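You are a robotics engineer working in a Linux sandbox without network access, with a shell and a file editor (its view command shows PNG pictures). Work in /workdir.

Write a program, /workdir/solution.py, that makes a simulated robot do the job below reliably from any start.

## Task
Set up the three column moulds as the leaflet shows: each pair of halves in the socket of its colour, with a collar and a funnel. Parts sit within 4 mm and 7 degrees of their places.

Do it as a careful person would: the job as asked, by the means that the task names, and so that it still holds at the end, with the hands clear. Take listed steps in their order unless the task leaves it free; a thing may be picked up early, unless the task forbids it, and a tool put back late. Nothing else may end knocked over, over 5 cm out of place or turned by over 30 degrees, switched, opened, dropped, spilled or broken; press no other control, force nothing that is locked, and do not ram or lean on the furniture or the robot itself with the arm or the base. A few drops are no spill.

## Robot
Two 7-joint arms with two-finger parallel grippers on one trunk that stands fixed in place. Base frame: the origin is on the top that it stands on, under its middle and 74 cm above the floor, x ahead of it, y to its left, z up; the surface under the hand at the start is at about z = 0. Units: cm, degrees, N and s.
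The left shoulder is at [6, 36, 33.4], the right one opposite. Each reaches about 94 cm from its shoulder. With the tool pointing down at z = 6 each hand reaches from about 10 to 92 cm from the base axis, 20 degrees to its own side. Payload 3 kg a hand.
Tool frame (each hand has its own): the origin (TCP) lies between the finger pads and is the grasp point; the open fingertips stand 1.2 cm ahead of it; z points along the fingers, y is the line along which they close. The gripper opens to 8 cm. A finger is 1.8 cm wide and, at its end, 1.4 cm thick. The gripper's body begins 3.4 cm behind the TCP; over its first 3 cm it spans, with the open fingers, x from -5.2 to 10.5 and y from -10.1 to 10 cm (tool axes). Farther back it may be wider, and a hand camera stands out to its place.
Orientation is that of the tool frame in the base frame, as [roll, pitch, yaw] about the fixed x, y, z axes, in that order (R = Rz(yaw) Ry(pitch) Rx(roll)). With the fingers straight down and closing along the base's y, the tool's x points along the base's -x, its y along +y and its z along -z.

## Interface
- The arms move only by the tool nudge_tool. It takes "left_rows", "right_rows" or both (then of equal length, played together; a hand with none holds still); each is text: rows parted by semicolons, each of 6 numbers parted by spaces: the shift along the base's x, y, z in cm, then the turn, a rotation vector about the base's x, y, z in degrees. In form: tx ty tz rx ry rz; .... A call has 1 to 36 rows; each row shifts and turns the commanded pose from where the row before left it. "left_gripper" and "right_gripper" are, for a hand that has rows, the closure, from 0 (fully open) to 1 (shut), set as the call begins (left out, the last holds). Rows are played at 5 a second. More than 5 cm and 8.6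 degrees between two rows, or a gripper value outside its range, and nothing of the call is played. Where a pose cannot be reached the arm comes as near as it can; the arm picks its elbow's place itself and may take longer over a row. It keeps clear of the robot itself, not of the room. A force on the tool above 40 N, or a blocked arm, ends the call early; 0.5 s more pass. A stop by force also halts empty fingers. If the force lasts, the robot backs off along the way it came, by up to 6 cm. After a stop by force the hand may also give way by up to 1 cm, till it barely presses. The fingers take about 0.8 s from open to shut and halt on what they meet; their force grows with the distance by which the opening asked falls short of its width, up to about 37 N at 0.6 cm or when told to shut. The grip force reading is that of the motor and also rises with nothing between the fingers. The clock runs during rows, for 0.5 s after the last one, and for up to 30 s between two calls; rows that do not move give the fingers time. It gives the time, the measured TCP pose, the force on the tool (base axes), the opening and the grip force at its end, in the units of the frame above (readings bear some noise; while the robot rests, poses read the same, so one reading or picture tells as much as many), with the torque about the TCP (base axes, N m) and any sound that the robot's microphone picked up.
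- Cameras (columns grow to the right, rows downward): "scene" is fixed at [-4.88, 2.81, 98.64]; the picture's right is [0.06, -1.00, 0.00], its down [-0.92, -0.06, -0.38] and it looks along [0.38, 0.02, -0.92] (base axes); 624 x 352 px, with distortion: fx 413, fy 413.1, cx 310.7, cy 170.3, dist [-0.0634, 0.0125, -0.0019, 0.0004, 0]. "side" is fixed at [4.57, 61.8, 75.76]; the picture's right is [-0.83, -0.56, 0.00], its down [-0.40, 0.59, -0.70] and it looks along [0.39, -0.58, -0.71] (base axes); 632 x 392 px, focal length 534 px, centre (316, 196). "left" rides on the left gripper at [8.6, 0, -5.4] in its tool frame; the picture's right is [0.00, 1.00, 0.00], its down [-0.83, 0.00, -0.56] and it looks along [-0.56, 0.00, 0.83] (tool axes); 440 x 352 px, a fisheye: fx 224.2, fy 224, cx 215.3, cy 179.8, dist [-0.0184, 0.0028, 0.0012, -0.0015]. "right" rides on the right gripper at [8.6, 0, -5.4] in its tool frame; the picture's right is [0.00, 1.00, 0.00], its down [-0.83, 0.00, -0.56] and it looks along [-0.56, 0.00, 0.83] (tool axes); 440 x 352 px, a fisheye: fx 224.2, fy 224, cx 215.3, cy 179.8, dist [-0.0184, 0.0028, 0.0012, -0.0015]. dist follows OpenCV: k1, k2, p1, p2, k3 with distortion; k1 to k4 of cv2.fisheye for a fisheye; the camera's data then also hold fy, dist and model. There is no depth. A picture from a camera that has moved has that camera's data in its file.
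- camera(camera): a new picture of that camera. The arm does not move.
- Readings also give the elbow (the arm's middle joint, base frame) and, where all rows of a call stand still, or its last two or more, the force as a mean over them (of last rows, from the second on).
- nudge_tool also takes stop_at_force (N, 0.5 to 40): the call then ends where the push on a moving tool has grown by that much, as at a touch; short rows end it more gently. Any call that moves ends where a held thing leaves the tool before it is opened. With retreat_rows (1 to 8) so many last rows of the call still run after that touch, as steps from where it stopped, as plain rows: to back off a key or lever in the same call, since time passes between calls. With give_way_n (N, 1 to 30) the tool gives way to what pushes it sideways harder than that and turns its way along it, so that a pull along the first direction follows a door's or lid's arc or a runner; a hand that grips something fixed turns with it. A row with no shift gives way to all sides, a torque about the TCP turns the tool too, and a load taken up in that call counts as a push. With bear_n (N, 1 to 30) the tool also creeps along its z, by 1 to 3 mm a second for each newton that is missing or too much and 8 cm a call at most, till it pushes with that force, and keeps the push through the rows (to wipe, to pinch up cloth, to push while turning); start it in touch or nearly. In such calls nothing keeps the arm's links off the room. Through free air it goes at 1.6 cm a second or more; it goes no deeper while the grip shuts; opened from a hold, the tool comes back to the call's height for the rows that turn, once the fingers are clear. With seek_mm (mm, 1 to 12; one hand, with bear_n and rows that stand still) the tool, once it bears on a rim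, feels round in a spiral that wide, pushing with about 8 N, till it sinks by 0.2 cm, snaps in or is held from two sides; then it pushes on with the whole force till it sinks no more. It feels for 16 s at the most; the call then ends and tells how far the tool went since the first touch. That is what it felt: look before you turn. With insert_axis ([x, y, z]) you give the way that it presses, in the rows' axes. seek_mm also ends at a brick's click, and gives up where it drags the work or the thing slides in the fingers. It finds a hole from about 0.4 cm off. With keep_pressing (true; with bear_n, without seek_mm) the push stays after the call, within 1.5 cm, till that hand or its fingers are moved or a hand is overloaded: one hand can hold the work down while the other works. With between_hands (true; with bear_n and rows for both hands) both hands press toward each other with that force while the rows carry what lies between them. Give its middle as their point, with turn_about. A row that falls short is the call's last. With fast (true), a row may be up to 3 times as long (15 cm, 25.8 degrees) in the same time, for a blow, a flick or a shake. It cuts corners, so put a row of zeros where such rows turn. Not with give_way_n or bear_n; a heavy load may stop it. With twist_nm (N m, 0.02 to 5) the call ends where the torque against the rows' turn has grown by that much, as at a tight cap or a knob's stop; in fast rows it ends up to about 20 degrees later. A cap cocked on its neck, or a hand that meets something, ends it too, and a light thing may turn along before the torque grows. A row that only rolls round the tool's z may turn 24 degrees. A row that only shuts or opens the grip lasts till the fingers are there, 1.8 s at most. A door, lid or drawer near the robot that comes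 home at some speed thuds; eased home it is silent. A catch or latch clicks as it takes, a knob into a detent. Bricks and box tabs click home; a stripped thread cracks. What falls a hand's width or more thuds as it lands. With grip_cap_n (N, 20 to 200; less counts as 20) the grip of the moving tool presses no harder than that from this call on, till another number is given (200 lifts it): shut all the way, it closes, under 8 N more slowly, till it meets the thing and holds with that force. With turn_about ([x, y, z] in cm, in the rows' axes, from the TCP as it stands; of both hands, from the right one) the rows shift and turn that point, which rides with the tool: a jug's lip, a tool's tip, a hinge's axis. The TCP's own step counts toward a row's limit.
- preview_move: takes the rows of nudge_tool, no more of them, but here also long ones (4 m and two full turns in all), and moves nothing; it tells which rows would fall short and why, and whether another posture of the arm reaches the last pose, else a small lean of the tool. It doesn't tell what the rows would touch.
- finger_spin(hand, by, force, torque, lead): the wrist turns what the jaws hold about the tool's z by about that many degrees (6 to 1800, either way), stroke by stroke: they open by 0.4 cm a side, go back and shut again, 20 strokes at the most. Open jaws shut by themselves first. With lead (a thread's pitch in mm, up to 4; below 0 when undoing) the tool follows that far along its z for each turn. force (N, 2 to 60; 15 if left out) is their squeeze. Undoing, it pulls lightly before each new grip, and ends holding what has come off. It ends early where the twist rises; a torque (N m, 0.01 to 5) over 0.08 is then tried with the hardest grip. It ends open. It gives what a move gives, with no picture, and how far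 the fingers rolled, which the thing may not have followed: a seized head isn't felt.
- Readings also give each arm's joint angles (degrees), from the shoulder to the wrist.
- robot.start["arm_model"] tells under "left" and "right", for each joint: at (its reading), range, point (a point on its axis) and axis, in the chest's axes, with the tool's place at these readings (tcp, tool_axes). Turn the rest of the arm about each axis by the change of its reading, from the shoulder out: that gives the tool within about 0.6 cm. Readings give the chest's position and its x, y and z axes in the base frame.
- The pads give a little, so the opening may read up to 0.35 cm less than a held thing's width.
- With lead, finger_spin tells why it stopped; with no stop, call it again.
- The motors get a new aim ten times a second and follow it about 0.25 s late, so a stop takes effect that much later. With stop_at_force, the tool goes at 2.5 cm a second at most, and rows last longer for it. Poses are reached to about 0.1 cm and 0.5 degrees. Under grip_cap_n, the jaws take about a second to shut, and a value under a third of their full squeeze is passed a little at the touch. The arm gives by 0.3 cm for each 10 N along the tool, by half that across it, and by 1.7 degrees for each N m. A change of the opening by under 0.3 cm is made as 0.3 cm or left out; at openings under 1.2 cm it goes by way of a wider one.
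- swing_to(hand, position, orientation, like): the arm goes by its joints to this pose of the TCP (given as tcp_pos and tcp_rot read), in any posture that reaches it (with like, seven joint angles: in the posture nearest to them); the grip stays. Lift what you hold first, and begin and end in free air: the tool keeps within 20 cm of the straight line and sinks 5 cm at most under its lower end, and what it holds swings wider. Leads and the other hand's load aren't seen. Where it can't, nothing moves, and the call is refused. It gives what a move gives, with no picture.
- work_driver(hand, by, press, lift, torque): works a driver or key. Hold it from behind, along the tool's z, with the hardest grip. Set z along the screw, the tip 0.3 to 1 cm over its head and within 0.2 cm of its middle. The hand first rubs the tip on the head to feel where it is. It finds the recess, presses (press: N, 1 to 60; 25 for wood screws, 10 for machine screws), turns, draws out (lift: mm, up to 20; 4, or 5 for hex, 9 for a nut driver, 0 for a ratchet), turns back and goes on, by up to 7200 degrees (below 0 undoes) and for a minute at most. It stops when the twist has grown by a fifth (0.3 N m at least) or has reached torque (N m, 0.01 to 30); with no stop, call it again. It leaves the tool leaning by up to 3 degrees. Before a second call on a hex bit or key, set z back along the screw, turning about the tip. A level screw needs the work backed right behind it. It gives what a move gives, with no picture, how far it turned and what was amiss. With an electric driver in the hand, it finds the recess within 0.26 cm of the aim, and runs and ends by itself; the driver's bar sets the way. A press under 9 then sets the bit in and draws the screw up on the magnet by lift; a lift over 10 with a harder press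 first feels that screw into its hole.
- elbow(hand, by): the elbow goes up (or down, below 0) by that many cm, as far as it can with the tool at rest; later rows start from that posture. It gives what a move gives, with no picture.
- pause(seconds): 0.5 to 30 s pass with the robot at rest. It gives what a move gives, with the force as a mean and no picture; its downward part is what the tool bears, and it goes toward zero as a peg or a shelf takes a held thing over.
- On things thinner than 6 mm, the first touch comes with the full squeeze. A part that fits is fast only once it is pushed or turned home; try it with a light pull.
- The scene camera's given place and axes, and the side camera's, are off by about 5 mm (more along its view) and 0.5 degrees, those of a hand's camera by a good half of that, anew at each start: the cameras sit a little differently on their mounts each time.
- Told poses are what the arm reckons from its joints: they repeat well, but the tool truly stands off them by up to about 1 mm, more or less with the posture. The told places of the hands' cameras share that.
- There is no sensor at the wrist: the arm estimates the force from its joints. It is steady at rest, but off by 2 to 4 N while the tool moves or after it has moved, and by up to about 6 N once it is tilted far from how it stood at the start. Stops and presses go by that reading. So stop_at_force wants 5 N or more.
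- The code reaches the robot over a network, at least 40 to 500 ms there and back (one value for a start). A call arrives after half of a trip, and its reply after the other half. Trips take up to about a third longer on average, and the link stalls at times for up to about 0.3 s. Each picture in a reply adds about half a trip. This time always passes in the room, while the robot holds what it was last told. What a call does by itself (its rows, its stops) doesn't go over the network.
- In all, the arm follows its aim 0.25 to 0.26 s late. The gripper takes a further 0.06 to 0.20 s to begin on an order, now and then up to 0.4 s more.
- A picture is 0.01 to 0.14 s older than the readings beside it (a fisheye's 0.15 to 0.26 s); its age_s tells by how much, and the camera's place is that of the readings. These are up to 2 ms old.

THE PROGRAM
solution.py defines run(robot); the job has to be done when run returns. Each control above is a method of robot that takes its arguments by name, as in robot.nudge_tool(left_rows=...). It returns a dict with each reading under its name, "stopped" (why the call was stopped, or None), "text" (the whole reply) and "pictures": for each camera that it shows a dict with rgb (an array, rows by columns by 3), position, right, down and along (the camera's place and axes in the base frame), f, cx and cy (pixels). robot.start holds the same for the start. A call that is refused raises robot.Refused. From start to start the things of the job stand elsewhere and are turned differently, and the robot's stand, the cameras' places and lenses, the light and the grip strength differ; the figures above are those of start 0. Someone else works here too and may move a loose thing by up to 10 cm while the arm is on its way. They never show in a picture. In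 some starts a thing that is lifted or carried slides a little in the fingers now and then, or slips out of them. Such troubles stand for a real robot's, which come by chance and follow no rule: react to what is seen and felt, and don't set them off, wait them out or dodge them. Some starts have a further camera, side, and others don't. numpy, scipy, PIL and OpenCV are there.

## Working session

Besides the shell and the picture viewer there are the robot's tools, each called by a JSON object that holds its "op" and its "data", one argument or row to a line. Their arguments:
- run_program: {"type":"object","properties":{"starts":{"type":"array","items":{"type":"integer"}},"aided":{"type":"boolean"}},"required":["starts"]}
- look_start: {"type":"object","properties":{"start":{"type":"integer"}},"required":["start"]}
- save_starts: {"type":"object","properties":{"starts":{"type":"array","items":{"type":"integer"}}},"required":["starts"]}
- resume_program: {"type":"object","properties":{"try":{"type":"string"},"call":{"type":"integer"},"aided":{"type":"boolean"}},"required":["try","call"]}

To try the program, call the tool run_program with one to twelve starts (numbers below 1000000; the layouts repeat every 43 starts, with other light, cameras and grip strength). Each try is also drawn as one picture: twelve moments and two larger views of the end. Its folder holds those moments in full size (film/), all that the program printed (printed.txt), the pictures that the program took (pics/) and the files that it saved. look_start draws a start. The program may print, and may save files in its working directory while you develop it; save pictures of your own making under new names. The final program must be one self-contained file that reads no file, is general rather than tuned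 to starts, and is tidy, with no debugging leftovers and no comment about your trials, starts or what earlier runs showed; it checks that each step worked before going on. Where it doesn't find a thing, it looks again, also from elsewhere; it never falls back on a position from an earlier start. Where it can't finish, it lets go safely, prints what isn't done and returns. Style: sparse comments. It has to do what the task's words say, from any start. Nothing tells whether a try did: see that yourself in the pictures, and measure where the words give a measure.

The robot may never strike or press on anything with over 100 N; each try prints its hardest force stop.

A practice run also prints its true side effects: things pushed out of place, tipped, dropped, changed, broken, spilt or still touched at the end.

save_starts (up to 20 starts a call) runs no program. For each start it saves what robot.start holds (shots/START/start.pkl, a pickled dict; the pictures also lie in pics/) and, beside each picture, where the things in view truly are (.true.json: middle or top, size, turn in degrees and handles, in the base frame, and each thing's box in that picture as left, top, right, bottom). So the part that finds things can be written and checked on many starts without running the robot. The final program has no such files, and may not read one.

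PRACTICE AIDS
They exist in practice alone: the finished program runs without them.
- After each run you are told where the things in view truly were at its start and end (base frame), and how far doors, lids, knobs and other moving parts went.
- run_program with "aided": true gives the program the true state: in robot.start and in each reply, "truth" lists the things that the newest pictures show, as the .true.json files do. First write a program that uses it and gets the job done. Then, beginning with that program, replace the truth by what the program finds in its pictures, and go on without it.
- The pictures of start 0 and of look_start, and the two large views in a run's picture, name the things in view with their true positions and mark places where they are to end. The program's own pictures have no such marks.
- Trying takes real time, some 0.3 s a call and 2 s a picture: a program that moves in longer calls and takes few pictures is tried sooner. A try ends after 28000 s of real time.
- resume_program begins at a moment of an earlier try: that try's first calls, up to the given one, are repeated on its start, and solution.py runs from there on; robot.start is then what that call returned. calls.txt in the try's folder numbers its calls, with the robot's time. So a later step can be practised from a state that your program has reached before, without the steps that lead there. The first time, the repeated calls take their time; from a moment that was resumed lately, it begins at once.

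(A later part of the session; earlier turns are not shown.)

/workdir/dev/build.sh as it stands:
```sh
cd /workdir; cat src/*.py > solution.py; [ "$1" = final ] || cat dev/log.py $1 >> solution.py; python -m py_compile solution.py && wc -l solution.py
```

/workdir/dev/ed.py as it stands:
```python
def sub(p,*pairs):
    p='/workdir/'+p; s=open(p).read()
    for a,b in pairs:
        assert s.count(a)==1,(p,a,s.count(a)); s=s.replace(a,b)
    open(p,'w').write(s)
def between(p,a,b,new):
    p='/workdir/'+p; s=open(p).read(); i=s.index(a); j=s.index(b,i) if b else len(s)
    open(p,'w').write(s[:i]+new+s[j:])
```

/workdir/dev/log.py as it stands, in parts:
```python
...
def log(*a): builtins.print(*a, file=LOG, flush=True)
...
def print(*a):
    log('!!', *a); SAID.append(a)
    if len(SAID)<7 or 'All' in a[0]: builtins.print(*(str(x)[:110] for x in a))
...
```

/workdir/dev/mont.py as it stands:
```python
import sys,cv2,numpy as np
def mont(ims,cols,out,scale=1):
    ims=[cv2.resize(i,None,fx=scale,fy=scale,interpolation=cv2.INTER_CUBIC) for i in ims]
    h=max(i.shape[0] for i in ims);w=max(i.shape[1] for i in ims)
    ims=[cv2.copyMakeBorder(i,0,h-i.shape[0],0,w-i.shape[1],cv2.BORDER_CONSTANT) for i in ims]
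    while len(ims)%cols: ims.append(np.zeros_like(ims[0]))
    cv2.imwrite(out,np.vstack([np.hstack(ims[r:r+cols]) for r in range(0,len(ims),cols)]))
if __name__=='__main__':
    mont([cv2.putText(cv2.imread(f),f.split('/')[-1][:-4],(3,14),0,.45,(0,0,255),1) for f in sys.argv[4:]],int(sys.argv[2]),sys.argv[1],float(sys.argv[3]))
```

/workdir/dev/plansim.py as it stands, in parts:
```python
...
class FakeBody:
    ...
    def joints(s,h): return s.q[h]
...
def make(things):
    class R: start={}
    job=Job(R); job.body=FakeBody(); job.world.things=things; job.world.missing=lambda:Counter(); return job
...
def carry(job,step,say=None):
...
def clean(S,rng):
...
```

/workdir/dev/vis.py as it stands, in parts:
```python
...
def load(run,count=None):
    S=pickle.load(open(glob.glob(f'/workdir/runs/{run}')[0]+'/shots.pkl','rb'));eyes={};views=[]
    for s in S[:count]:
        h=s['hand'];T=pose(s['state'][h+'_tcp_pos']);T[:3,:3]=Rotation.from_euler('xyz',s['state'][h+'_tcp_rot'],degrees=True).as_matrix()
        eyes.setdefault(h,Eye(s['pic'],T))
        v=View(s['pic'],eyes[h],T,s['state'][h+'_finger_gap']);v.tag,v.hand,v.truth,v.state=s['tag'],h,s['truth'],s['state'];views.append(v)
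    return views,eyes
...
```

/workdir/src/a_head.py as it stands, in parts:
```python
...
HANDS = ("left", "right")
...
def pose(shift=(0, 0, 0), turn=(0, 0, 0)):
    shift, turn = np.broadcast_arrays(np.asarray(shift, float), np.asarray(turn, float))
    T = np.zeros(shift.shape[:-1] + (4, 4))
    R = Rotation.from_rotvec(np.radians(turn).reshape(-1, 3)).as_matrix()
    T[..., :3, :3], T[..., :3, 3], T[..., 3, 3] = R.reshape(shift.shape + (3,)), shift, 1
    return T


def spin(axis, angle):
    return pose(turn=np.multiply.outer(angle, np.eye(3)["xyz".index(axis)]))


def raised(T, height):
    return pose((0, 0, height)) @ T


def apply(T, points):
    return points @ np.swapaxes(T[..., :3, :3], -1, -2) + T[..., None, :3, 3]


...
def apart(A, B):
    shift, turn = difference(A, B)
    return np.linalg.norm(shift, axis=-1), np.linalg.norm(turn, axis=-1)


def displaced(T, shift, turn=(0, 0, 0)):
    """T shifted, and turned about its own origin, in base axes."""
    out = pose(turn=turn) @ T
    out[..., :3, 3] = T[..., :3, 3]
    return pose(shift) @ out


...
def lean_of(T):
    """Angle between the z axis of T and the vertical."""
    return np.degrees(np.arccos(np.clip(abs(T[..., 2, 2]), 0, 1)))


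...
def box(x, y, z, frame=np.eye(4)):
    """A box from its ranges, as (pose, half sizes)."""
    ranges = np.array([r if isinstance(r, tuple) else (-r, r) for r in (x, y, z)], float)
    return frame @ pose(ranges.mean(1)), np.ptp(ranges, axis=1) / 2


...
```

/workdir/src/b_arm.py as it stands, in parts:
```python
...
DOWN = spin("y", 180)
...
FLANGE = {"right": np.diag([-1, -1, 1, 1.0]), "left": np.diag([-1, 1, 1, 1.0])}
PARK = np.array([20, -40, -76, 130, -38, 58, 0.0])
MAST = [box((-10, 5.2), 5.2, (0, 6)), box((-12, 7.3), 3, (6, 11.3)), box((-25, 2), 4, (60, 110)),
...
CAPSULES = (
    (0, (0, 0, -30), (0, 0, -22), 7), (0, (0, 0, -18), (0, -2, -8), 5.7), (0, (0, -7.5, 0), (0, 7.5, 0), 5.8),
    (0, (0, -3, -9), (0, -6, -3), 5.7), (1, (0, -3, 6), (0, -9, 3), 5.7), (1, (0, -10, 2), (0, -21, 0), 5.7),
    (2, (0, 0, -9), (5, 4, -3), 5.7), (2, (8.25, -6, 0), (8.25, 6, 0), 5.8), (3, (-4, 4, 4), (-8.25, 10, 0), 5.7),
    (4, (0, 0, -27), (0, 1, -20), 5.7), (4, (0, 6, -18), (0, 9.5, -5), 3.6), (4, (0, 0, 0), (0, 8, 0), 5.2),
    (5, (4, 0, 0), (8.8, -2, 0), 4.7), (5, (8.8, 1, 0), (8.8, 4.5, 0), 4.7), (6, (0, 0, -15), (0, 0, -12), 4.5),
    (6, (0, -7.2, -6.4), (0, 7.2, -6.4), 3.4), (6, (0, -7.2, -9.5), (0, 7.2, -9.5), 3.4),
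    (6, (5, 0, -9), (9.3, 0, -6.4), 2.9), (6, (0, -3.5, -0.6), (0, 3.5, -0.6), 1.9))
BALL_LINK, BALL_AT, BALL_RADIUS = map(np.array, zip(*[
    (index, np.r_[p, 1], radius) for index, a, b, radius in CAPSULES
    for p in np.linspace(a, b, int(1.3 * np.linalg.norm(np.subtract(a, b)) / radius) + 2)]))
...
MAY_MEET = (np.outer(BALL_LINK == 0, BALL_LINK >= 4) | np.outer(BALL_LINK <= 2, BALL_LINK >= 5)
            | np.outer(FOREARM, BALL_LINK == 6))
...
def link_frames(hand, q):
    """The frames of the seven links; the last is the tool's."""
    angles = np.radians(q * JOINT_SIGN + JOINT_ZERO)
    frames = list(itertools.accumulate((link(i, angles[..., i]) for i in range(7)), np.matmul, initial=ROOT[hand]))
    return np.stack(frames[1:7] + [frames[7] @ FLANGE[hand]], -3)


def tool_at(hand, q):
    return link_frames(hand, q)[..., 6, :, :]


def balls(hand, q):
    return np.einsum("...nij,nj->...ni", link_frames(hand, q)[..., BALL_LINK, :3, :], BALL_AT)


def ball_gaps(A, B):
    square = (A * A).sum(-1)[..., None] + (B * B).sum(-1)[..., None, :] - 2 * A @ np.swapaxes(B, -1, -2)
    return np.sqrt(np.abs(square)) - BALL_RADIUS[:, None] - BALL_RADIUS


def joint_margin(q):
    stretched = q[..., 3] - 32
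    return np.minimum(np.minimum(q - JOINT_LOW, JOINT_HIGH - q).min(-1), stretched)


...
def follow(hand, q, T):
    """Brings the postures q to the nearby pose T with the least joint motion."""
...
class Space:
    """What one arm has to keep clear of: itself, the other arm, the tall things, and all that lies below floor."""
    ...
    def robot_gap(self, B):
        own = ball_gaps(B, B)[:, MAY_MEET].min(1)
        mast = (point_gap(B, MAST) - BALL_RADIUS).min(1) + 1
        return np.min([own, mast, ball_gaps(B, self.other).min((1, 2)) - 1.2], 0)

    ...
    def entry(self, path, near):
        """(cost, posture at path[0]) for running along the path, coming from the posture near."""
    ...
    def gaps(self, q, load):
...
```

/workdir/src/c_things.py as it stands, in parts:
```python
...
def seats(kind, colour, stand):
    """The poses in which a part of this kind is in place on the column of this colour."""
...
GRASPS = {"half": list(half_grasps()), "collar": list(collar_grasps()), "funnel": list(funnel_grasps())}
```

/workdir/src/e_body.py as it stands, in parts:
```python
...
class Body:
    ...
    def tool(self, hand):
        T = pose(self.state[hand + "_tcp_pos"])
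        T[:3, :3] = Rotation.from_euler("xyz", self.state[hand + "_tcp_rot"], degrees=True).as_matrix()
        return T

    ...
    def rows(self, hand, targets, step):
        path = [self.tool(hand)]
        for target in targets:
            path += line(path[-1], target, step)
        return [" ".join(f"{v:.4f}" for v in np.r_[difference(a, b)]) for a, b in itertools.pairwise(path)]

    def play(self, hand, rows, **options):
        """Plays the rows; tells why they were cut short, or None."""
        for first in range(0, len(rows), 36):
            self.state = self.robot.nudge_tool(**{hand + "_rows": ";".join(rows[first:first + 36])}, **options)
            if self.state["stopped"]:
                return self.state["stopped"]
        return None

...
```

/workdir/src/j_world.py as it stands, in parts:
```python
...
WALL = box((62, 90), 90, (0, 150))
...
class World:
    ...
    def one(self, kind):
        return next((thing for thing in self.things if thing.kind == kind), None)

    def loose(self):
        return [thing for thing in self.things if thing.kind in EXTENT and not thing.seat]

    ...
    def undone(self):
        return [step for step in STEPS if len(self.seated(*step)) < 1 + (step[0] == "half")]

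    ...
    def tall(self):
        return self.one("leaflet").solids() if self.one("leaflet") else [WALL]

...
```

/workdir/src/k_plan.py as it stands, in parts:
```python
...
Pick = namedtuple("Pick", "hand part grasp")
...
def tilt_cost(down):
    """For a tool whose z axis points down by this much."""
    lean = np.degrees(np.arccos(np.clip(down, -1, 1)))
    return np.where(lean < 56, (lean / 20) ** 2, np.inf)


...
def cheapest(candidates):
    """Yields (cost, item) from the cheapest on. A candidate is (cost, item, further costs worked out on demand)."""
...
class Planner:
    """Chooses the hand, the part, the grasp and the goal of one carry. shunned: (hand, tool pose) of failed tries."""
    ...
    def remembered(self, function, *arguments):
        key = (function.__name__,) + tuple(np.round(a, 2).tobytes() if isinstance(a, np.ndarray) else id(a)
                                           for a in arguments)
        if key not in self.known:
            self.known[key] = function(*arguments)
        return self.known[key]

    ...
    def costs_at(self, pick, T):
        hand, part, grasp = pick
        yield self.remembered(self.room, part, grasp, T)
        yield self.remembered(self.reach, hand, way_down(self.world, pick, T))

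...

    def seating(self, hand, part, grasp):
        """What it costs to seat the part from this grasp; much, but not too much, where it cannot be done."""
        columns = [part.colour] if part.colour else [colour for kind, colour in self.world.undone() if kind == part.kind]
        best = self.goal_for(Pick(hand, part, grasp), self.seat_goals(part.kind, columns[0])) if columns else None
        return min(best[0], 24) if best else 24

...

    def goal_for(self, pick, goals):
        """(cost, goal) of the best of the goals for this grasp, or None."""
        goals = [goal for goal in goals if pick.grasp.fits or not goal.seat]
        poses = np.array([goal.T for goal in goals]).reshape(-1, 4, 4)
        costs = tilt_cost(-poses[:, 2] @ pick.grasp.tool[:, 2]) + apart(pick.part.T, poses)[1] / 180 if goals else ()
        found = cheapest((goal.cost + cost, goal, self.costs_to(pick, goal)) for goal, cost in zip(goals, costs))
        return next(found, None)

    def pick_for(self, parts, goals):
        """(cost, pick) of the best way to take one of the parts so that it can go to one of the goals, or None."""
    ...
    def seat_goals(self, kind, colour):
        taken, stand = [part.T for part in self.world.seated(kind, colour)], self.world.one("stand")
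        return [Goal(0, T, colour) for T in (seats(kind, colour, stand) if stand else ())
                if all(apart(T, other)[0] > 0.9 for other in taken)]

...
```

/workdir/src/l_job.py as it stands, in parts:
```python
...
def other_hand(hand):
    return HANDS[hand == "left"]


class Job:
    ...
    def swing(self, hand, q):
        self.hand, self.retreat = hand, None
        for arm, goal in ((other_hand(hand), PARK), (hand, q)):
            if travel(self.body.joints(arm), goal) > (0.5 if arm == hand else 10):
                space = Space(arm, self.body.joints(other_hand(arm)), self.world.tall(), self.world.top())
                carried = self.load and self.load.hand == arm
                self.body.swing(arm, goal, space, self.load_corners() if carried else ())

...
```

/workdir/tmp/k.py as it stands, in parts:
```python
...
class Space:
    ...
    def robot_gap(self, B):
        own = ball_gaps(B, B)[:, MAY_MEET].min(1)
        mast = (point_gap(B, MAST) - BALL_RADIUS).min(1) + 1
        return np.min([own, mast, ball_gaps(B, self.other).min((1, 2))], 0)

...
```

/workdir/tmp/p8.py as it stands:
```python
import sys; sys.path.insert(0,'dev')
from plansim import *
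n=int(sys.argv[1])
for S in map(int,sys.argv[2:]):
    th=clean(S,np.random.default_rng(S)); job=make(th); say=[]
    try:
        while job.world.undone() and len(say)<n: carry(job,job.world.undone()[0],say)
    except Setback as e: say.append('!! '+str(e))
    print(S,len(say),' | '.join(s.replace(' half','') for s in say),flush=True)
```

```bash
cd /workdir && python - <<'E'
import sys; sys.path.insert(0,'dev')
from vis import *
for q in ([20,-40,-70,122,-38,58,0],[20,-45,-80,125,-40,65,0],[20,-50,-78,122,-45,70,0],[20,-52,-76,122,-48,66,0]):
  q=np.array(q,float);B=balls('right',q);print(q,tool_at('right',q)[:3,3],tool_at('right',q)[:3,2],(B-BALL_RADIUS[:,None]).min(0),(B+BALL_RADIUS[:,None]).max(0))
E
cat > tmp/p9.py <<'E'
import sys; sys.path.insert(0,'dev')
from plansim import *
S=int(sys.argv[1]); k=int(sys.argv[2])
th=clean(S,np.random.default_rng(S)); job=make(th); w=job.world
pl=Planner(w,job.body,[]); part=[p for p in w.loose() if p.colour=='green'][k]; print(part.T[:3,3])
goals=pl.seat_goals('half','green')
for hand in HANDS:
  for g in GRASPS['half']:
    pick=Pick(hand,part,g); c=pl.costs_at(pick,part.T)
    a=next(c)
    if np.isfinite(a) and np.isfinite(tilt_cost(-part.T[2] @ g.tool[:, 2])):
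        b=next(c)
        if np.isfinite(b): print(hand,g.width,g.tool[:3,3],g.tool[:3,2],g.tool[:3,0],round(a,1),round(b,1),(pl.goal_for(pick,goals) or [None])[0])
E
(OMP_NUM_THREADS=1 python tmp/p9.py 22 0 > tmp/o1 & OMP_NUM_THREADS=1 python tmp/p9.py 35 0 > tmp/o2; wait; cat tmp/o1 tmp/o2)
```

```text
[ 20. -40. -70. 122. -38.  58.   0.] [ 33.11 -84.46  40.69] [ 0.27 -0.19 -0.94] [-17.56 -92.58  -3.6 ] [ 38.86 -23.15  69.25]
[ 20. -45. -80. 125. -40.  65.   0.] [ 25.34 -84.75  31.09] [ 0.17  0.01 -0.99] [-20.64 -93.7   -3.6 ] [ 32.26 -23.15  66.74]
[ 20. -50. -78. 122. -45.  70.   0.] [ 23.72 -86.29  33.14] [ 0.16 -0.02 -0.99] [-21.87 -95.12  -3.6 ] [ 30.6  -23.15  65.32]
[ 20. -52. -76. 122. -48.  66.   0.] [ 25.28 -87.37  35.44] [ 0.23 -0.11 -0.97] [-22.18 -95.79  -3.6 ] [ 31.54 -23.15  64.82]
[21.9 41.1  6.3]
left 4.0 [0.   0.9  5.34] [ 0.   -0.5  -0.87] [ 0.   -0.87  0.5 ] 1.4 14.5 9.226714430293075
left 1.8 [-1.5  0.   3.2] [ 0.77  0.   -0.64] [-0.64  0.   -0.77] 0.3 8.2 7.896119449386194
left 1.8 [-1.5  0.   3.2] [ 0.77  0.   -0.64] [0.64 0.   0.77] 0.3 12.9 6.387213569317145
left 1.6 [-1.5  -0.1   5.31] [ 0.77  0.   -0.64] [-0.64  0.   -0.77] 0 8.1 6.987004315945006
left 1.6 [-1.5  -0.1   5.31] [ 0.77  0.   -0.64] [0.64 0.   0.77] 0 13.2 6.8682763548924015
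left 1.8 [-1.7  0.   2.5] [ 0.71  0.   -0.71] [-0.71  0.   -0.71] 1.8 9.2 None
[16.9 31.1  6.3]
```

```bash
cd /workdir && python - <<'E'
import sys; sys.path.insert(0,'dev')
from ed import *
sub('src/b_arm.py',("PARK = np.array([20, -40, -76, 130, -38, 58, 0.0])","PARK = np.array([18, -45, -72, 124, -42, 60, 0.0])"))
E
cat > dev/e3.py <<'E'

def run(robot):
    job=Job(robot); b=job.body; rng=np.random.default_rng(int(robot.start['left_tcp_pos'][0]*100)); out=[]
    for h in HANDS:
        b.play(h,b.rows(h,[raised(b.tool(h),42-b.tool(h)[2,3])],2.5))
    job.world.top=lambda but=None:13
    job.world.tall=lambda:[box((42,90),90,(0,150))]
    for hand,base in (('right',36),('left',36)):
        n=0
        for _ in range(3000):
            if n>=(36 if hand=='right' else 14): break
            a=np.radians(rng.uniform(-75,20)); d=np.array([np.cos(a),np.sin(a),0])
            T=pose(np.array([6,base,rng.uniform(16,30)])+d*rng.uniform(22,27),(0,0,rng.uniform(0,360)))@spin('y',rng.choice([0,0,15,-15,30,-30]))@DOWN
            sp=Space(hand,PARK,job.world.tall(),13); c,q=sp.entry([T],b.joints(hand))
            if c>10 or sp.gaps(q[None],())[0,1]<1: continue
            qq=q[None]; ok=False
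            for k in range(1,18):
                qq,r=follow(hand,qq,displaced(T,-d*k))
                if not r[0] or joint_margin(qq)[0]<3: break
                if sp.robot_gap(balls(hand,qq))[0]<-2: ok=True; break
            if not ok: continue
            try: job.swing(hand,q)
            except Setback: continue
            n+=1
            b.play(hand,[f'{-d[0]:.3f} {-d[1]:.3f} 0 0 0 0']*(k+1))
            out.append((hand,b.joints(hand),b.joints(other_hand(hand)),b.state['stopped'],b.state['text'],b.tool(hand),displaced(T,-d*(k+1))))
            b.play(hand,b.rows(hand,[T],2.5))
    pickle.dump(out,open('lim.pkl','wb'))
E
sh dev/build.sh dev/e3.py
```

```text
1931 solution.py
```

{"op": "run_program", "data": {
  "starts": [0,1],
  "aided": true
}}

```text
start 0: the simulator could not run this start; take another

start 1: the simulator could not run this start; take another
```

```bash
cd /workdir; ls runs | tail -4; ls runs/016* 2>/dev/null; tail -5 runs/016_start0/log.txt runs/016_start0/printed.txt runs/016_start0/calls.txt 2>/dev/null | cut -c1-200; ps aux --sort=-%cpu | head -5; free -m
```

```text
014_start5
015_start6
016_start0
016_start1
runs/016_start0:
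lim.pkl
log.txt
pics
printed.txt
solution.py

runs/016_start1:
lim.pkl
log.txt
pics
printed.txt
solution.py
USER       PID %CPU %MEM    VSZ   RSS TTY      STAT START   TIME COMMAND
root      4301  0.3  0.0      0     0 ?        I    06:35   0:35 [kdamond.0]
root         1  0.2  0.3  65412 13464 ?        S<Ll 02:05   1:14 /process_api --firecracker-init --addr 0.0.0.0:2024 --max-ws-buffer-size 32768 --block-local-connections --log-vsock-port 5002 --control-vsock-port 5001 --listen-vsock-port 2024 --tcp-readiness-only --auth-required
root        15  0.0  0.0      0     0 ?        I    02:05   0:03 [rcu_preempt]
               total        used        free      shared  buff/cache   available
Mem:            3984         342        3673          13         185        3642
Swap:              0           0           0
```

```bash
cd /workdir && ls -la runs/016_start0 runs/015_start6; cat runs/016_start*/log.txt | cut -c1-200 | tail; cat > tmp/lim.py <<'E'
import sys; sys.path.insert(0,'dev')
from vis import *
CAP=np.array([i for i,(index,a,b,radius) in enumerate(CAPSULES) for p in range(int(1.3*np.linalg.norm(np.subtract(a,b))/radius)+2)])
rows=[]
for f in glob.glob('runs/016*/lim.pkl'):
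  for hand,q,qo,st,text,T,goal in pickle.load(open(f,'rb')):
    B=balls(hand,q); O=balls(other_hand(hand),qo); g=ball_gaps(B,O); i,j=np.unravel_index(g.argmin(),g.shape)
    o=np.where(MAY_MEET,ball_gaps(B,B),99); k,l=np.unravel_index(o.argmin(),o.shape)
    short=apart(T,goal)
    rows.append((hand,(CAP[i],CAP[j],g.min()) if hand=='right' else (CAP[l],CAP[k],o.min()),round(short[0],1),round(short[1],1),round(joint_margin(q)),(st or '')[:40]))
for r in sorted(rows): print(r[0],r[1][0],r[1][1],round(r[1][2],1),*r[2:])
print(text)
E
python tmp/lim.py
```

```text
runs/015_start6:
total 1480
drwxr-xr-x  4 agent agent    4096 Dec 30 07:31 .
drwxr-xr-x 34 agent agent    4096 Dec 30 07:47 ..
-rw-r--r--  1 agent agent     879 Jan  1  1970 calls.txt
drwxr-xr-x  2 agent agent    4096 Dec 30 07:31 film
-rw-r--r--  1 agent agent 1393014 Jan  1  1970 film.png
-rw-r--r--  1 agent agent       0 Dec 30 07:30 log.txt
drwxr-xr-x  2 agent agent    4096 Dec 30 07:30 pics
-rw-r--r--  1 agent agent    3615 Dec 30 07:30 printed.txt
-rw-r--r--  1 agent agent   93843 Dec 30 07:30 solution.py

runs/016_start0:
total 116
drwxr-xr-x  4 agent agent  4096 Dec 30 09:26 .
drwxr-xr-x 34 agent agent  4096 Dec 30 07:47 ..
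drwxr-xr-x  2 agent agent  4096 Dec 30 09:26 .link
-rw-r--r--  1 agent agent     5 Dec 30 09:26 lim.pkl
-rw-r--r--  1 agent agent     0 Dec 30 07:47 log.txt
drwxr-xr-x  2 agent agent  4096 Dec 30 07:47 pics
-rw-r--r--  1 agent agent     0 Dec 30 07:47 printed.txt
-rw-r--r--  1 agent agent 95445 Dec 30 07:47 solution.pyTraceback (most recent call last):
  File "/workdir/tmp/lim.py", line 12, in <module>
    print(text)
          ^^^^
NameError: name 'text' is not defined. Did you mean: 'next'?
```

```bash
cd /workdir && cat > tmp/lim0.py <<'E'
import sys; sys.path.insert(0,'dev')
from vis import *
rng=np.random.default_rng(1); out=[]; t=time.time()
tall=[box((42,90),(-25,30),(0,28)),WALL]
for hand,N in (('right',64),('left',24)):
    n=0
    while n<N and time.time()-t<200:
        a=np.radians(rng.uniform(-75,20)); d=np.array([np.cos(a),np.sin(a),0])
        T=pose(np.array([6,36,rng.uniform(16,30)])+d*rng.uniform(22,27),(0,0,rng.uniform(0,360)))@spin('y',rng.choice([0,0,15,-15,30,-30]))@DOWN
        sp=Space(hand,PARK,tall,13); c,q=sp.entry([T],PARK*0+(0,0,0,100,0,60,0))
        if c>10 or sp.gaps(q[None],())[0,1]<1: continue
        qq=q[None]; ok=False
        for k in range(1,18):
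            qq,r=follow(hand,qq,displaced(T,-d*k))
            if not r[0] or joint_margin(qq)[0]<3: break
            if sp.robot_gap(balls(hand,qq))[0]<-2: ok=True; break
        if ok: n+=1; out.append((hand,np.round(q,1).tolist(),np.round(d,3).tolist(),k))
    print(hand,n,time.time()-t)
open('dev/e3.py','w').write('\nSAMPLES='+repr(out)+'''
def run(robot):
    job=Job(robot); b=job.body; out=[]; t0=time.time()
    for h in HANDS:
        b.play(h,b.rows(h,[raised(b.tool(h),42-b.tool(h)[2,3])],2.5))
    job.world.top=lambda but=None:13
    job.world.tall=lambda:[box((42,90),(-25,30),(0,28)),WALL]
    for hand,q,d,k in SAMPLES[int(robot.start['left_tcp_pos'][0]<49.26 and robot.start['left_tcp_pos'][0]>49.24)::2]:
        if time.time()-t0>500: break
        q,d=np.array(q),np.array(d); T=tool_at(hand,q)
        try: job.swing(hand,q)
        except Setback as e: log(e); continue
        b.play(hand,[f'{-d[0]:.3f} {-d[1]:.3f} 0 0 0 0']*(k+1))
        out.append((hand,b.joints(hand),b.joints(other_hand(hand)),b.state['stopped'],b.state['text'],b.tool(hand),displaced(T,-d*(k+1))))
        b.play(hand,b.rows(hand,[T],2.5))
    pickle.dump(out,open('lim.pkl','wb'))
''')
E
python tmp/lim0.py; sh dev/build.sh dev/e3.py; sed -i 's/016\*/017*/' tmp/lim.py; rm -r runs/016_start*/lim.pkl
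```

```text
right 64 1.3852300643920898
left 0 200.01724648475647
1920 solution.py
```

{"op": "run_program", "data": {
  "starts": [0,1],
  "aided": true
}}

```text
start 0: the program ran to its end; ended at 299 s after 139 calls; force stops 0; side effects: none; picture: runs/017_start0/film.png
truly, at the start (base frame, cm): column stand middle [25.8, 4.0, 1.7], turned 180.0 degrees; green column half middle [26.9, 31.1, 6.3], turned -90.0 degrees; green column half middle [32.5, 23.9, 6.3], turned -90.0 degrees; column collar middle [26.9, -19.9, 2.4], turned -90.0 degrees; pouring funnel middle [26.9, -27.3, 2.6], turned 90.0 degrees; yellow column half middle [26.9, 23.9, 6.3], turned 90.0 degrees; yellow column half middle [38.1, 31.1, 6.3], turned -90.0 degrees; column collar middle [33.5, -19.9, 2.4], turned -90.0 degrees; pouring funnel middle [33.5, -27.3, 2.6], turned 90.0 degrees; purple column half middle [32.5, 31.1, 6.3], turned 90.0 degrees; purple column half middle [38.1, 23.9, 6.3], turned 90.0 degrees; column collar middle [40.1, -19.9, 2.4], turned -90.0 degrees; pouring funnel middle [40.1, -27.3, 2.6], turned 90.0 degrees; column mould leaflet middle [56.4, 4.5, 13.3], turned -92.0 degrees; funnel holder middle [33.5, -23.5, 0.8], turned -90.0 degrees; shell holder middle [32.5, 27.5, 1.4], turned -90.0 degrees
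truly, at the end (base frame, cm): column stand middle [25.8, 4.0, 1.7], turned 180.0 degrees; green column half middle [26.9, 31.1, 6.3], turned -90.0 degrees; green column half middle [32.5, 23.9, 6.3], turned -90.0 degrees; column collar middle [26.9, -19.9, 2.4], turned -90.0 degrees; pouring funnel middle [26.9, -27.3, 2.6], turned 90.0 degrees; yellow column half middle [26.9, 23.9, 6.3], turned 90.0 degrees; yellow column half middle [38.1, 31.1, 6.3], turned -90.0 degrees; column collar middle [33.5, -19.9, 2.4], turned -90.0 degrees; pouring funnel middle [33.5, -27.3, 2.6], turned 90.0 degrees; purple column half middle [32.5, 31.1, 6.3], turned 90.0 degrees; purple column half middle [38.1, 23.9, 6.3], turned 90.0 degrees; column collar middle [40.1, -19.9, 2.4], turned -90.0 degrees; pouring funnel middle [40.1, -27.3, 2.6], turned 90.0 degrees; shell holder middle [32.5, 27.5, 1.4], turned -90.0 degrees; pink face cloth middle [36.0, 54.4, 1.8], its own corners [[33.5, 56.0, 0.3], [23.4, 53.6, 0.5], [27.4, 51.9, 2.3], [43.0, 46.6, 0.3]], 36% lying open; column mould leaflet middle [56.4, 4.5, 13.3], turned -92.0 degrees

start 1: the program ran to its end; ended at 309 s after 153 calls; force stops 0; side effects: none; picture: runs/017_start1/film.png
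truly, at the start (base frame, cm): column stand middle [26.1, -0.5, 1.7], turned 87.0 degrees; green column half middle [26.9, 26.1, 6.3], turned -90.0 degrees; green column half middle [32.5, 18.9, 6.3], turned -90.0 degrees; column collar middle [26.9, -24.9, 2.4], turned -90.0 degrees; pouring funnel middle [26.9, -32.3, 2.6], turned 90.0 degrees; yellow column half middle [26.9, 18.9, 6.3], turned 90.0 degrees; yellow column half middle [38.1, 26.1, 6.3], turned -90.0 degrees; column collar middle [33.5, -24.9, 2.4], turned -90.0 degrees; pouring funnel middle [33.5, -32.3, 2.6], turned 90.0 degrees; purple column half middle [32.5, 26.1, 6.3], turned 90.0 degrees; purple column half middle [38.1, 18.9, 6.3], turned 90.0 degrees; column collar middle [43.3, -23.4, 2.4], turned 115.0 degrees; pouring funnel middle [40.1, -32.3, 2.6], turned 90.0 degrees; column mould leaflet middle [58.7, -4.9, 13.3], turned -89.0 degrees; funnel holder middle [33.5, -28.5, 0.8], turned -90.0 degrees; ball of twine middle [68.0, 44.0, 3.5], turned 120.0 degrees
truly, at the end (base frame, cm): column stand middle [26.1, -0.5, 1.7], turned 87.0 degrees; green column half middle [26.9, 26.1, 6.3], turned -90.0 degrees; green column half middle [32.5, 18.9, 6.3], turned -90.0 degrees; column collar middle [26.9, -24.9, 2.4], turned -90.0 degrees; pouring funnel middle [26.9, -32.3, 2.6], turned 90.0 degrees; yellow column half middle [26.9, 18.9, 6.3], turned 90.0 degrees; yellow column half middle [38.1, 26.1, 6.3], turned -90.0 degrees; column collar middle [33.5, -24.9, 2.4], turned -90.0 degrees; pouring funnel middle [33.5, -32.3, 2.6], turned 90.0 degrees; purple column half middle [32.5, 26.1, 6.3], turned 90.0 degrees; purple column half middle [38.1, 18.9, 6.3], turned 90.0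 degrees; column collar middle [43.3, -23.4, 2.4], turned 115.0 degrees; pouring funnel middle [40.1, -32.3, 2.6], turned 90.0 degrees; shell holder middle [32.5, 22.5, 1.4], turned -90.0 degrees; pink face cloth middle [36.0, 49.4, 1.8], its own corners [[33.5, 51.0, 0.3], [23.4, 48.6, 0.5], [27.4, 46.9, 2.3], [43.0, 41.6, 0.3]], 36% lying open
```

```bash
cd /workdir; cat runs/017_start*/log.txt | sort | uniq -c | cut -c1-150 | tail -5; python tmp/lim.py
```

```text
      1   HOP OFF [ 34.8   2.2  14.6 112.4   0.   65.7 -49.7] [ 47.75   2.     1.45 112.6    0.75  65.4  -50.05]
      1   HOP OFF [ 68.1  -0.8  -1.3 128.2  -8.5  46.4  31.3] [ 36.91  -0.99  29.82 128.17  -7.72  46.3   30.76]
right 11 2 1.9 5.4 0.1 10 
right 14 2 0.7 3.7 0.2 54 
right 14 2 1.3 0.1 0.3 60 
right 14 2 1.3 4.4 0.2 62 
right 14 2 1.3 4.1 0.1 60 
right 15 1 -0.0 2.5 0.2 33 
right 15 1 0.0 2.2 0.1 34 
right 15 1 0.9 3.5 0.3 39 
right 15 1 1.0 3.6 0.3 59 
right 15 1 1.4 4.0 0.3 62 
right 15 2 -0.1 2.0 0.2 69 
right 15 2 0.2 2.3 0.3 26 
right 15 2 0.3 3.2 0.3 39 
right 15 2 0.4 2.5 0.3 58 
right 15 2 0.5 2.7 0.1 56 
right 15 2 0.5 2.9 0.3 45 
right 15 2 0.6 3.1 0.1 67 
right 15 2 0.7 2.9 0.1 22 
right 15 2 1.1 3.2 0.1 20 
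right 15 2 1.4 4.4 0.3 68 
right 15 2 1.5 4.2 0.1 35 
right 15 2 2.1 4.0 0.1 26 
right 15 2 2.4 4.6 0.1 59 
right 15 2 2.7 5.0 0.1 38 
right 15 3 1.5 3.2 0.2 50 
right 15 3 1.7 4.4 0.2 57 
right 16 1 -0.0 2.3 0.2 49 
right 16 1 0.5 2.7 0.2 19 
right 16 1 0.9 3.5 0.2 17 
right 16 2 -0.5 2.8 0.1 18 
right 16 2 -0.5 1.9 0.2 54 
right 16 2 0.2 3.0 0.2 34 
right 16 2 0.3 4.3 0.2 53 
right 16 2 0.5 3.5 0.3 67 
right 16 2 0.6 3.0 0.3 67 
right 16 2 0.7 3.4 0.3 51 
right 16 2 0.7 2.9 0.1 62 
right 16 2 0.8 3.5 0.1 61 
right 16 2 0.9 3.7 0.2 65 
right 16 2 1.1 3.5 0.3 54 
right 16 2 1.2 3.5 0.2 45 
right 16 2 1.3 3.9 0.1 48 
right 16 2 1.4 4.2 0.1 58 
right 16 2 1.5 5.1 0.2 56 
right 16 3 0.6 3.4 0.1 24 
right 17 1 -0.3 2.3 0.2 42 
right 17 1 -0.1 2.3 0.2 18 
right 17 2 -1.1 1.7 0.3 11 
right 17 2 -0.6 1.8 0.1 22 
right 17 2 -0.5 2.0 0.2 62 
right 17 2 -0.4 2.4 0.2 35 
right 17 2 -0.3 2.2 0.1 24 
right 17 2 -0.3 2.0 0.3 45 
right 17 2 -0.3 1.9 0.2 23 
right 17 2 -0.2 2.6 0.1 41 
right 17 2 -0.1 2.6 0.2 15 
right 17 2 -0.0 1.9 0.4 46 
right 17 2 -0.0 2.1 0.1 9 
right 17 2 0.0 2.7 0.3 15 
right 17 2 0.4 3.1 0.0 14 
right 17 2 0.8 3.2 0.3 17 
right 17 2 1.1 3.8 0.2 7 
right 17 3 0.8 2.7 0.0 13 
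right 18 1 1.3 4.0 0.2 61 
time_s: 307.1
left_tcp_pos: [29.19, 85.36, 38.09]
left_tcp_rot: [-178.5, 17.6, -143.2]
left_ft_force: [-1.2, 1.3, 1.6]
left_moment: [0.02, 0.05, -0.25]
left_finger_gap: 8.0
left_grasp_force: 0.0
left_joint angles: [17.0, -43.0, -71.8, 124.3, -40.0, 58.7, -1.0]
left_elbow: [-10.49, 49.19, 58.3]
right_tcp_pos: [19.76, 29.99, 21.96]
right_tcp_rot: [-179.8, -14.9, 167.8]
right_ft_force: [-0.1, -0.5, -1.7]
right_moment: [0.13, 0.0, 0.02]
right_finger_gap: 8.0
right_grasp_force: 0.1
right_joint angles: [58.6, 30.2, 19.2, 95.5, 6.5, 56.7, 84.0]
right_elbow: [15.48, -15.31, 56.8]
right hand out of reach, approached as far as the arm can: row 8 (row 8: the arm would meet the other arm; short by 0.4 cm and 0.0 degrees)
right joints allow a turn about the tool's z of: [0.0, -310.0]
chest position: [-0.0, -0.0, 33.4]
chest axes: [[1.0, 0.0, 0.0], [0.0, 1.0, 0.0], [0.0, 0.0, 1.0]]
```

```bash
cd /workdir && cat > tmp/lim2.py <<'E'
import sys; sys.path.insert(0,'dev')
from vis import *
from scipy.optimize import least_squares
D=[(link_frames(h,q),link_frames(other_hand(h),qo)) for f in glob.glob('runs/017*/lim.pkl') for h,q,qo,st,text,T,goal in pickle.load(open(f,'rb')) if apart(T,goal)[0]>.4]
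def gap(F,G,mine,theirs):
    def pts(F,c): return np.vstack([np.c_[apply(F[i],np.linspace(a,b,9)),np.full(9,r)] for i,a,b,r in c])
    A,B=pts(F,mine),pts(G,theirs); return (np.linalg.norm(A[:,None,:3]-B[:,:3],axis=2)-A[:,None,3]-B[:,3]).min()
def build(p):
    theirs=[CAPSULES[0],(0,(0,0,-18),(0,-2,-8),p[0]),(0,(0,p[1],0),(0,p[2],0),p[3]),(0,(0,-3,-9),(0,-6,-3),p[4])]
    mine=[(4,(0,0,0),(0,8,0),p[5]),(6,(0,0,-15),(0,0,-12),p[6]),(6,(0,-p[7],-6.4),(0,p[7],-6.4),p[8]),(6,(0,-p[9],-9.5),(0,p[9],-9.5),p[10]),(6,(5,0,-9),(9.3,0,-6.4),p[11]),(6,(0,-3.5,-.6),(0,3.5,-.6),p[12]),CAPSULES[12],CAPSULES[13]]
    return mine,theirs
p0=np.array([5.7,-7.5,7.5,5.8,5.7,5.2,4.5,7.2,3.4,7.2,3.4,2.9,1.9])
def res(p): return np.r_[[gap(F,G,*build(p))-.5 for F,G in D],.25*(p-p0)]
print(res(p0)[:len(D)].std()); r=least_squares(res,p0,loss='soft_l1',f_scale=.5); print(r.x, r.fun[:len(D)].std()); print(np.sort(r.fun[:len(D)]))
E
python tmp/lim2.py
```

```text
0.7741583360249461
[ 5.89 -8.43  6.64  6.25  6.23  5.79  4.87  6.3   4.05  6.82  3.34  1.93  2.45] 0.5516637893150085
[-1.25 -0.97 -0.91 -0.78 -0.77 -0.68 -0.66 -0.62 -0.61 -0.56 -0.51 -0.49 -0.4  -0.39 -0.39 -0.35 -0.32 -0.29 -0.28 -0.27 -0.25 -0.24 -0.24 -0.2  -0.19 -0.12
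 -0.08 -0.08 -0.07 -0.07 -0.07 -0.03 -0.01  0.03  0.05  0.06  0.14  0.14  0.16  0.19  0.19  0.2   0.23  0.26  0.27  0.3   0.33  0.33  0.39  0.45  0.5   0.55
  0.63  0.7   0.78  0.79  0.79  0.85  0.92  0.94  1.11  1.17  1.26]
```

```bash
cd /workdir && python - <<'E'
import sys; sys.path.insert(0,'dev')
from ed import *
sub('src/b_arm.py',("(0, (0, -7.5, 0), (0, 7.5, 0), 5.8)","(0, (0, -8.3, 0), (0, 6.8, 0), 6.2)"),("(9.3, 0, -6.4), 2.9)","(9.3, 0, -6.4), 2.6)"),
("ball_gaps(B, self.other).min((1, 2)) - 1.2]","ball_gaps(B, self.other).min((1, 2))]"))
between('src/k_plan.py','    def seating(self','    def goal_for',
'''    def final_picks(self, part):
        """(cost, pick) for the grasps that are fit to seat the part; those known to reach its seat cost least."""
        def costs(pick):
            yield (self.goal_for(pick, goals) or [np.inf])[0]

        columns = [part.colour] if part.colour else [colour for kind, colour in self.world.undone() if kind == part.kind]
        goals = self.seat_goals(part.kind, columns[0]) if columns else []
        picks = [Pick(hand, part, grasp) for hand in HANDS for grasp in GRASPS[part.kind] if grasp.fits]
        best = list(itertools.islice(cheapest((pick.grasp.cost, pick, costs(pick)) for pick in picks), 24))
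        return ([(min(cost - best[0][0], 12), pick) for cost, pick in best]
                + [(12 + tilt_cost(abs(pick.grasp.tool[2, 2])) / 2, pick) for pick in picks])

    def onward(self, part, T):
        """How awkward it is to take the part up again from T, to seat it or at least to set it upright."""
        if T[2, 2] < 0.2 and part.kind == "funnel":
            return 0
        picks = [(cost + tilt_cost(-T[2] @ pick.grasp.tool[:, 2]), pick, self.costs_at(pick, T))
                 for cost, pick in self.remembered(self.final_picks, part)]
        found = cheapest(sorted(picks, key=lambda entry: entry[0])[:40])
        return np.clip(next(found, [np.inf])[0] / 2 - 3, 0, 25)

''')
E
(OMP_NUM_THREADS=1 timeout 400 python tmp/p8.py 5 22 15 10 6 > tmp/o1 2>&1 &  OMP_NUM_THREADS=1 timeout 400 python tmp/p8.py 5 41 18 35 8 > tmp/o2 2>&1; wait); cat tmp/o1 tmp/o2
```

```text
22 5 l green w1.6 c11 lean50->green 4s | r green w4.0 c2 lean0->[20.  2.  6.] 13s | r green w4.4 c0 lean0->[20.  2.  6.] 12s | r green w4.4 c0 lean0->[20.  2.  6.] 11s | r green w4.4 c0 lean0->[20.  2.  6.] 12s
15 5 l green w4.0 c6 lean30->green 3s | r green w4.0 c3 lean0->green 1s | l yellow w4.0 c4 lean20->yellow 2s | r yellow w4.0 c3 lean10->yellow 2s | r purple w1.6 c7 lean10->purple 3s
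10 5 r green w4.0 c4 lean10->green 5s | r green w4.0 c3 lean0->green 2s | r yellow w4.0 c3 lean10->yellow 2s | r yellow w4.0 c2 lean0->yellow 0s | r purple w4.4 c0 lean0->purple 2s
6 5 r green w4.0 c3 lean10->green 4s | r green w4.0 c2 lean0->green 5s | r yellow w4.4 c0 lean0->yellow 1s | r yellow w4.0 c2 lean0->yellow 0s | r purple w4.4 c0 lean0->purple 1s
41 5 r green w1.6 c7 lean10->green 5s | r green w4.0 c3 lean0->green 1s | l yellow w4.0 c3 lean10->yellow 2s | r yellow w4.4 c1 lean0->yellow 3s | r purple w1.8 c6 lean10->purple 2s
18 5 l green w4.0 c6 lean30->green 4s | r green w4.0 c3 lean0->green 3s | l yellow w4.0 c4 lean20->yellow 2s | r yellow w4.0 c3 lean10->yellow 3s | r purple w1.6 c7 lean10->purple 3s
35 5 r green w4.0 c4 lean10->green 3s | r green w4.0 c3 lean0->green 0s | r yellow w4.0 c3 lean10->yellow 2s | r yellow w4.0 c2 lean0->yellow 0s | r purple w4.4 c0 lean0->purple 1s
8 5 l green w4.0 c4 lean30->green 2s | r green w4.0 c3 lean0->green 1s | l yellow w4.0 c3 lean10->yellow 1s | r yellow w4.4 c1 lean0->yellow 2s | r purple w1.8 c6 lean10->purple 2s
```

```bash
cd /workdir && cat > tmp/k4.py <<'E'
import sys; sys.path.insert(0,'dev')
from plansim import *
parks={18:PARK.copy(),35:np.array([35,-40,-88,115,-38,55,0.]),50:np.array([50,-35,-100,112,-32,52,0.]),70:np.array([70,-30,-115,110,-28,50,0.])}
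for S in map(int,sys.argv[1:]):
  for k,q in parks.items():
    PARK[:]=q; row=[]
    for i in (0,1):
        th=clean(S,np.random.default_rng(S)); job=make(th); w=job.world
        a,b=[p for p in w.loose() if p.colour=='green']; b.T,b.seat=seats('half','green',w.one('stand'))[i],'green'
        pl=Planner(w,job.body,[]); goals=pl.seat_goals('half','green')
        for hand in HANDS:
            r=[(c[0]+g.cost,lean_of(g.tool)) for g in GRASPS['half'] if g.fits and (c:=pl.goal_for(Pick(hand,a,g),goals))]
            row.append(f"seat{1-i} {hand[0]} n{len(r)} {np.round(min(r,default=()))}")
    print(S,k,tool_at('right',q)[:3,3],row,flush=True)
E
(OMP_NUM_THREADS=1 timeout 400 python tmp/k4.py 22 > tmp/o1 2>&1 &  OMP_NUM_THREADS=1 timeout 400 python tmp/k4.py 41 > tmp/o2 2>&1; wait); cat tmp/o1 tmp/o2
```

```text
22 18 [ 29.11 -85.41  38.11] ['seat1 l n18 [12. 40.]', 'seat1 r n42 [ 8. 20.]', 'seat0 l n8 [17. 50.]', 'seat0 r n12 [17. 30.]']
22 35 [ 33.87 -89.84  34.84] ['seat1 l n18 [12. 40.]', 'seat1 r n68 [ 5. 20.]', 'seat0 l n8 [17. 50.]', 'seat0 r n54 [10. 10.]']
22 50 [ 39.87 -88.65  31.3 ] ['seat1 l n18 [12. 40.]', 'seat1 r n70 [5. 0.]', 'seat0 l n8 [17. 50.]', 'seat0 r n56 [5. 0.]']
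22 70 [ 46.65 -85.1   27.37] ['seat1 l n18 [12. 40.]', 'seat1 r n62 [4. 0.]', 'seat0 l n8 [17. 50.]', 'seat0 r n54 [4. 0.]']
41 18 [ 29.11 -85.41  38.11] ['seat1 l n22 [11. 40.]', 'seat1 r n56 [ 6. 20.]', 'seat0 l n12 [16. 40.]', 'seat0 r n39 [13. 20.]']
41 35 [ 33.87 -89.84  34.84] ['seat1 l n22 [11. 40.]', 'seat1 r n70 [4. 0.]', 'seat0 l n12 [16. 40.]', 'seat0 r n65 [6. 0.]']
41 50 [ 39.87 -88.65  31.3 ] ['seat1 l n22 [12. 40.]', 'seat1 r n70 [4. 0.]', 'seat0 l n12 [16. 40.]', 'seat0 r n63 [4. 0.]']
41 70 [ 46.65 -85.1   27.37] ['seat1 l n22 [12. 40.]', 'seat1 r n62 [4. 0.]', 'seat0 l n12 [16. 40.]', 'seat0 r n56 [3. 0.]']
```

```bash
cd /workdir && python - <<'E'
import sys; sys.path.insert(0,'dev')
from ed import *
sub('src/k_plan.py',("+ [(12 + tilt_cost(abs(pick.grasp.tool[2, 2])) / 2, pick)","+ [(36 + tilt_cost(abs(pick.grasp.tool[2, 2])) / 2, pick)"),("/ 2 - 3, 0, 25)","/ 2 - 3, 0, 35)"))
E
cat > tmp/k3.py <<'E'
import sys; sys.path.insert(0,'dev')
from plansim import *
parks={18:PARK.copy(),30:np.array([30,-42,-84,118,-42,56,0.]),42:np.array([42,-38,-97,110,-38,50,0.])}
for k,q in parks.items(): print(k,tool_at('right',q)[:3,3],tool_at('right',q)[2,2],link_frames('right',q)[3,:3,3]) if sys.argv[1]=='6' else 0
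for S in map(int,sys.argv[1:]):
    out=[]
    for k,q in parks.items():
        PARK[:]=q
        th=clean(S,np.random.default_rng(S)); job=make(th); w=job.world; row=[]
        for step in [('half','green')]*2+[('half','yellow')]*2:
            pl=Planner(w,job.body,[]); parts=[p for p in w.loose() if p.kind==step[0] and p.colour in(None,step[1])]; goals=pl.seat_goals(*step)
            plans=[x for p in parts if (x:=pl.pick_for([p],goals))]
            if plans:
                pick=max(plans,key=lambda x:x[0])[1]
                c,g=pl.goal_for(pick,goals); row.append(f"{pick.hand[0]}{pick.grasp.cost+sum(pl.costs_at(pick,pick.part.T)):.0f}+{c:.0f}"); part=pick.part
            else: row.append('---'); part,g=parts[0],goals[0]
            part.T,part.seat=g.T,g.seat
        out.append(f"{k}: "+' '.join(row))
    print(S,' | '.join(out),flush=True)
E
(OMP_NUM_THREADS=1 timeout 560 python tmp/k3.py 6 22 15 10 4 > tmp/o1 2>&1 &  OMP_NUM_THREADS=1 timeout 560 python tmp/k3.py 41 18 35 8 5 > tmp/o2 2>&1; wait); cat tmp/o1 tmp/o2
```

```text
18 [ 29.11 -85.41  38.11] -0.9527487705013078 [-11.11 -49.81  57.55]
30 [ 31.87 -89.14  34.98] -0.9542028781470505 [ -7.65 -53.36  57.46]
42 [ 33.92 -94.3   34.12] -0.9382633298792902 [ -3.57 -55.63  57.68]
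6 18: r6+6 r2+13 r2+2 r2+-0 | 30: r7+5 r2+13 r3+2 r2+-0 | 42: r10+5 r2+13 r6+0 r3+-0
22 18: l19+7 --- l3+4 r6+0 | 30: l19+7 r3+11 l4+4 r7+2 | 42: l19+7 r3+5 r12+0 l11+4
15 18: l22+3 r4+0 l4+1 r5+2 | 30: l22+3 r3+0 r7+0 l6+1 | 42: l22+3 r3+0 r12+0 l6+1
10 18: r12+5 r3+5 r6+1 r3+0 | 30: r3+2 --- r7+1 r3+0 | 42: r3+2 --- r8+1 r3+0
4 18: r4+-0 r2+0 r1+1 r2+1 | 30: r3+-0 r2+0 r2+-0 r1+1 | 42: r3+-0 r2+0 r2+-0 r1+2
41 18: r13+0 r2+6 l2+4 r3+2 | 30: l9+8 r2+6 l2+4 r2+2 | 42: l9+8 r2+2 l2+4 r2+2
18 18: l22+3 r5+2 l3+1 r6+0 | 30: l22+3 r5+2 r7+0 l5+1 | 42: l22+3 r3+4 r12+0 l5+1
35 18: r12+-0 r3+0 r6+-0 r2+1 | 30: r2+0 --- r7+-0 r2+1 | 42: r2+0 --- r8+0 r2+1
8 18: l8+3 r2+0 r2+2 l3+3 | 30: l8+3 r2+0 r1+2 l3+3 | 42: l8+3 r2+0 l2+1 r2+2
5 18: r2+-0 r2+0 r-0+1 r2+1 | 30: r2+-0 r2+0 r-0+1 r2+1 | 42: r2+-0 r2+0 r-0+2 r2+-0
```

```bash
cd /workdir && cat > tmp/p5.py <<'E'
import sys; sys.path.insert(0,'dev')
from plansim import *
for S in map(int,sys.argv[1:]):
    th=clean(S,np.random.default_rng(S)); job=make(th); say=[]; t=time.time()
    try:
        while job.world.undone() and len(say)<18: carry(job,job.world.undone()[0],say)
    except Setback as e: say.append('!! '+str(e))
    odd=[s for s in say if '[' in s or '!!' in s or 'w1.' in s]
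    print(S,len(say),f'{time.time()-t:.0f}s',odd[:4],flush=True)
E
(OMP_NUM_THREADS=1 python tmp/p5.py 22 $(seq 0 2 20) $(seq 24 2 42) > tmp/o1 2>&1 &  OMP_NUM_THREADS=1 python tmp/p5.py $(seq 1 2 41) > tmp/o2 2>&1; wait); sort -n tmp/o1 tmp/o2
```

```text
0 12 8s []
1 12 9s []
2 12 8s []
3 12 9s []
4 12 10s []
5 14 54s ['l collar w0.5 c5 lean0->[ 36. -12.   1.] 4s', 'l funnel w4.6 c12 lean20->[ 34. -12.   2.] 44s']
6 13 26s ['l collar w0.5 c5 lean0->[ 34. -36.   1.] 5s']
7 12 10s []
8 12 14s ['r purple half w1.8 c6 lean10->purple 2s']
9 12 17s ['r purple half w1.8 c6 lean10->purple 2s']
10 12 20s []
11 13 16s ['l collar w0.5 c5 lean0->[28.  6.  1.] 7s']
12 13 20s ['l funnel w4.7 c12 lean20->[ 34. -44.   2.] 12s']
13 12 7s []
14 12 14s []
15 13 112s ['r purple half w1.6 c7 lean10->purple 3s', 'l funnel w4.8 c10 lean0->[ 26. -32.   2.] 95s']
16 12 10s []
17 12 14s []
18 13 27s ['r purple half w1.6 c7 lean10->purple 3s', 'r collar w0.5 c5 lean0->[34.  4.  1.] 5s']
19 13 57s ['l funnel w4.8 c12 lean20->[ 34. -42.   2.] 48s']
20 12 13s []
21 13 12s ['l collar w0.5 c5 lean0->[ 36. -12.   1.] 4s']
22 18 185s ['l green half w1.6 c11 lean50->green 5s', 'r green half w4.0 c2 lean0->[20.  2.  6.] 14s', 'r green half w4.4 c0 lean0->[20.  2.  6.] 11s', 'r green half w4.4 c0 lean0->[20.  2.  6.] 12s']
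23 12 12s []
24 12 6s []
25 12 9s []
26 12 8s []
27 12 6s []
28 12 6s []
29 12 7s []
30 13 18s ['r green half w1.6 c7 lean10->green 3s', 'r purple half w1.8 c6 lean10->purple 2s', 'r collar w0.5 c5 lean0->[32.  4.  1.] 4s']
31 12 7s []
32 12 13s []
33 12 7s []
34 12 16s ['r purple half w1.8 c6 lean10->purple 2s']
35 13 26s ['l collar w4.9 c12 lean20->[ 44. -30.   1.] 10s']
36 12 12s []
37 12 8s []
38 12 5s []
39 12 11s []
40 12 10s []
41 12 15s ['r green half w1.6 c7 lean10->green 4s', 'r purple half w1.8 c6 lean10->purple 2s']
42 12 15s ['r yellow half w1.8 c5 lean0->yellow 2s']
```

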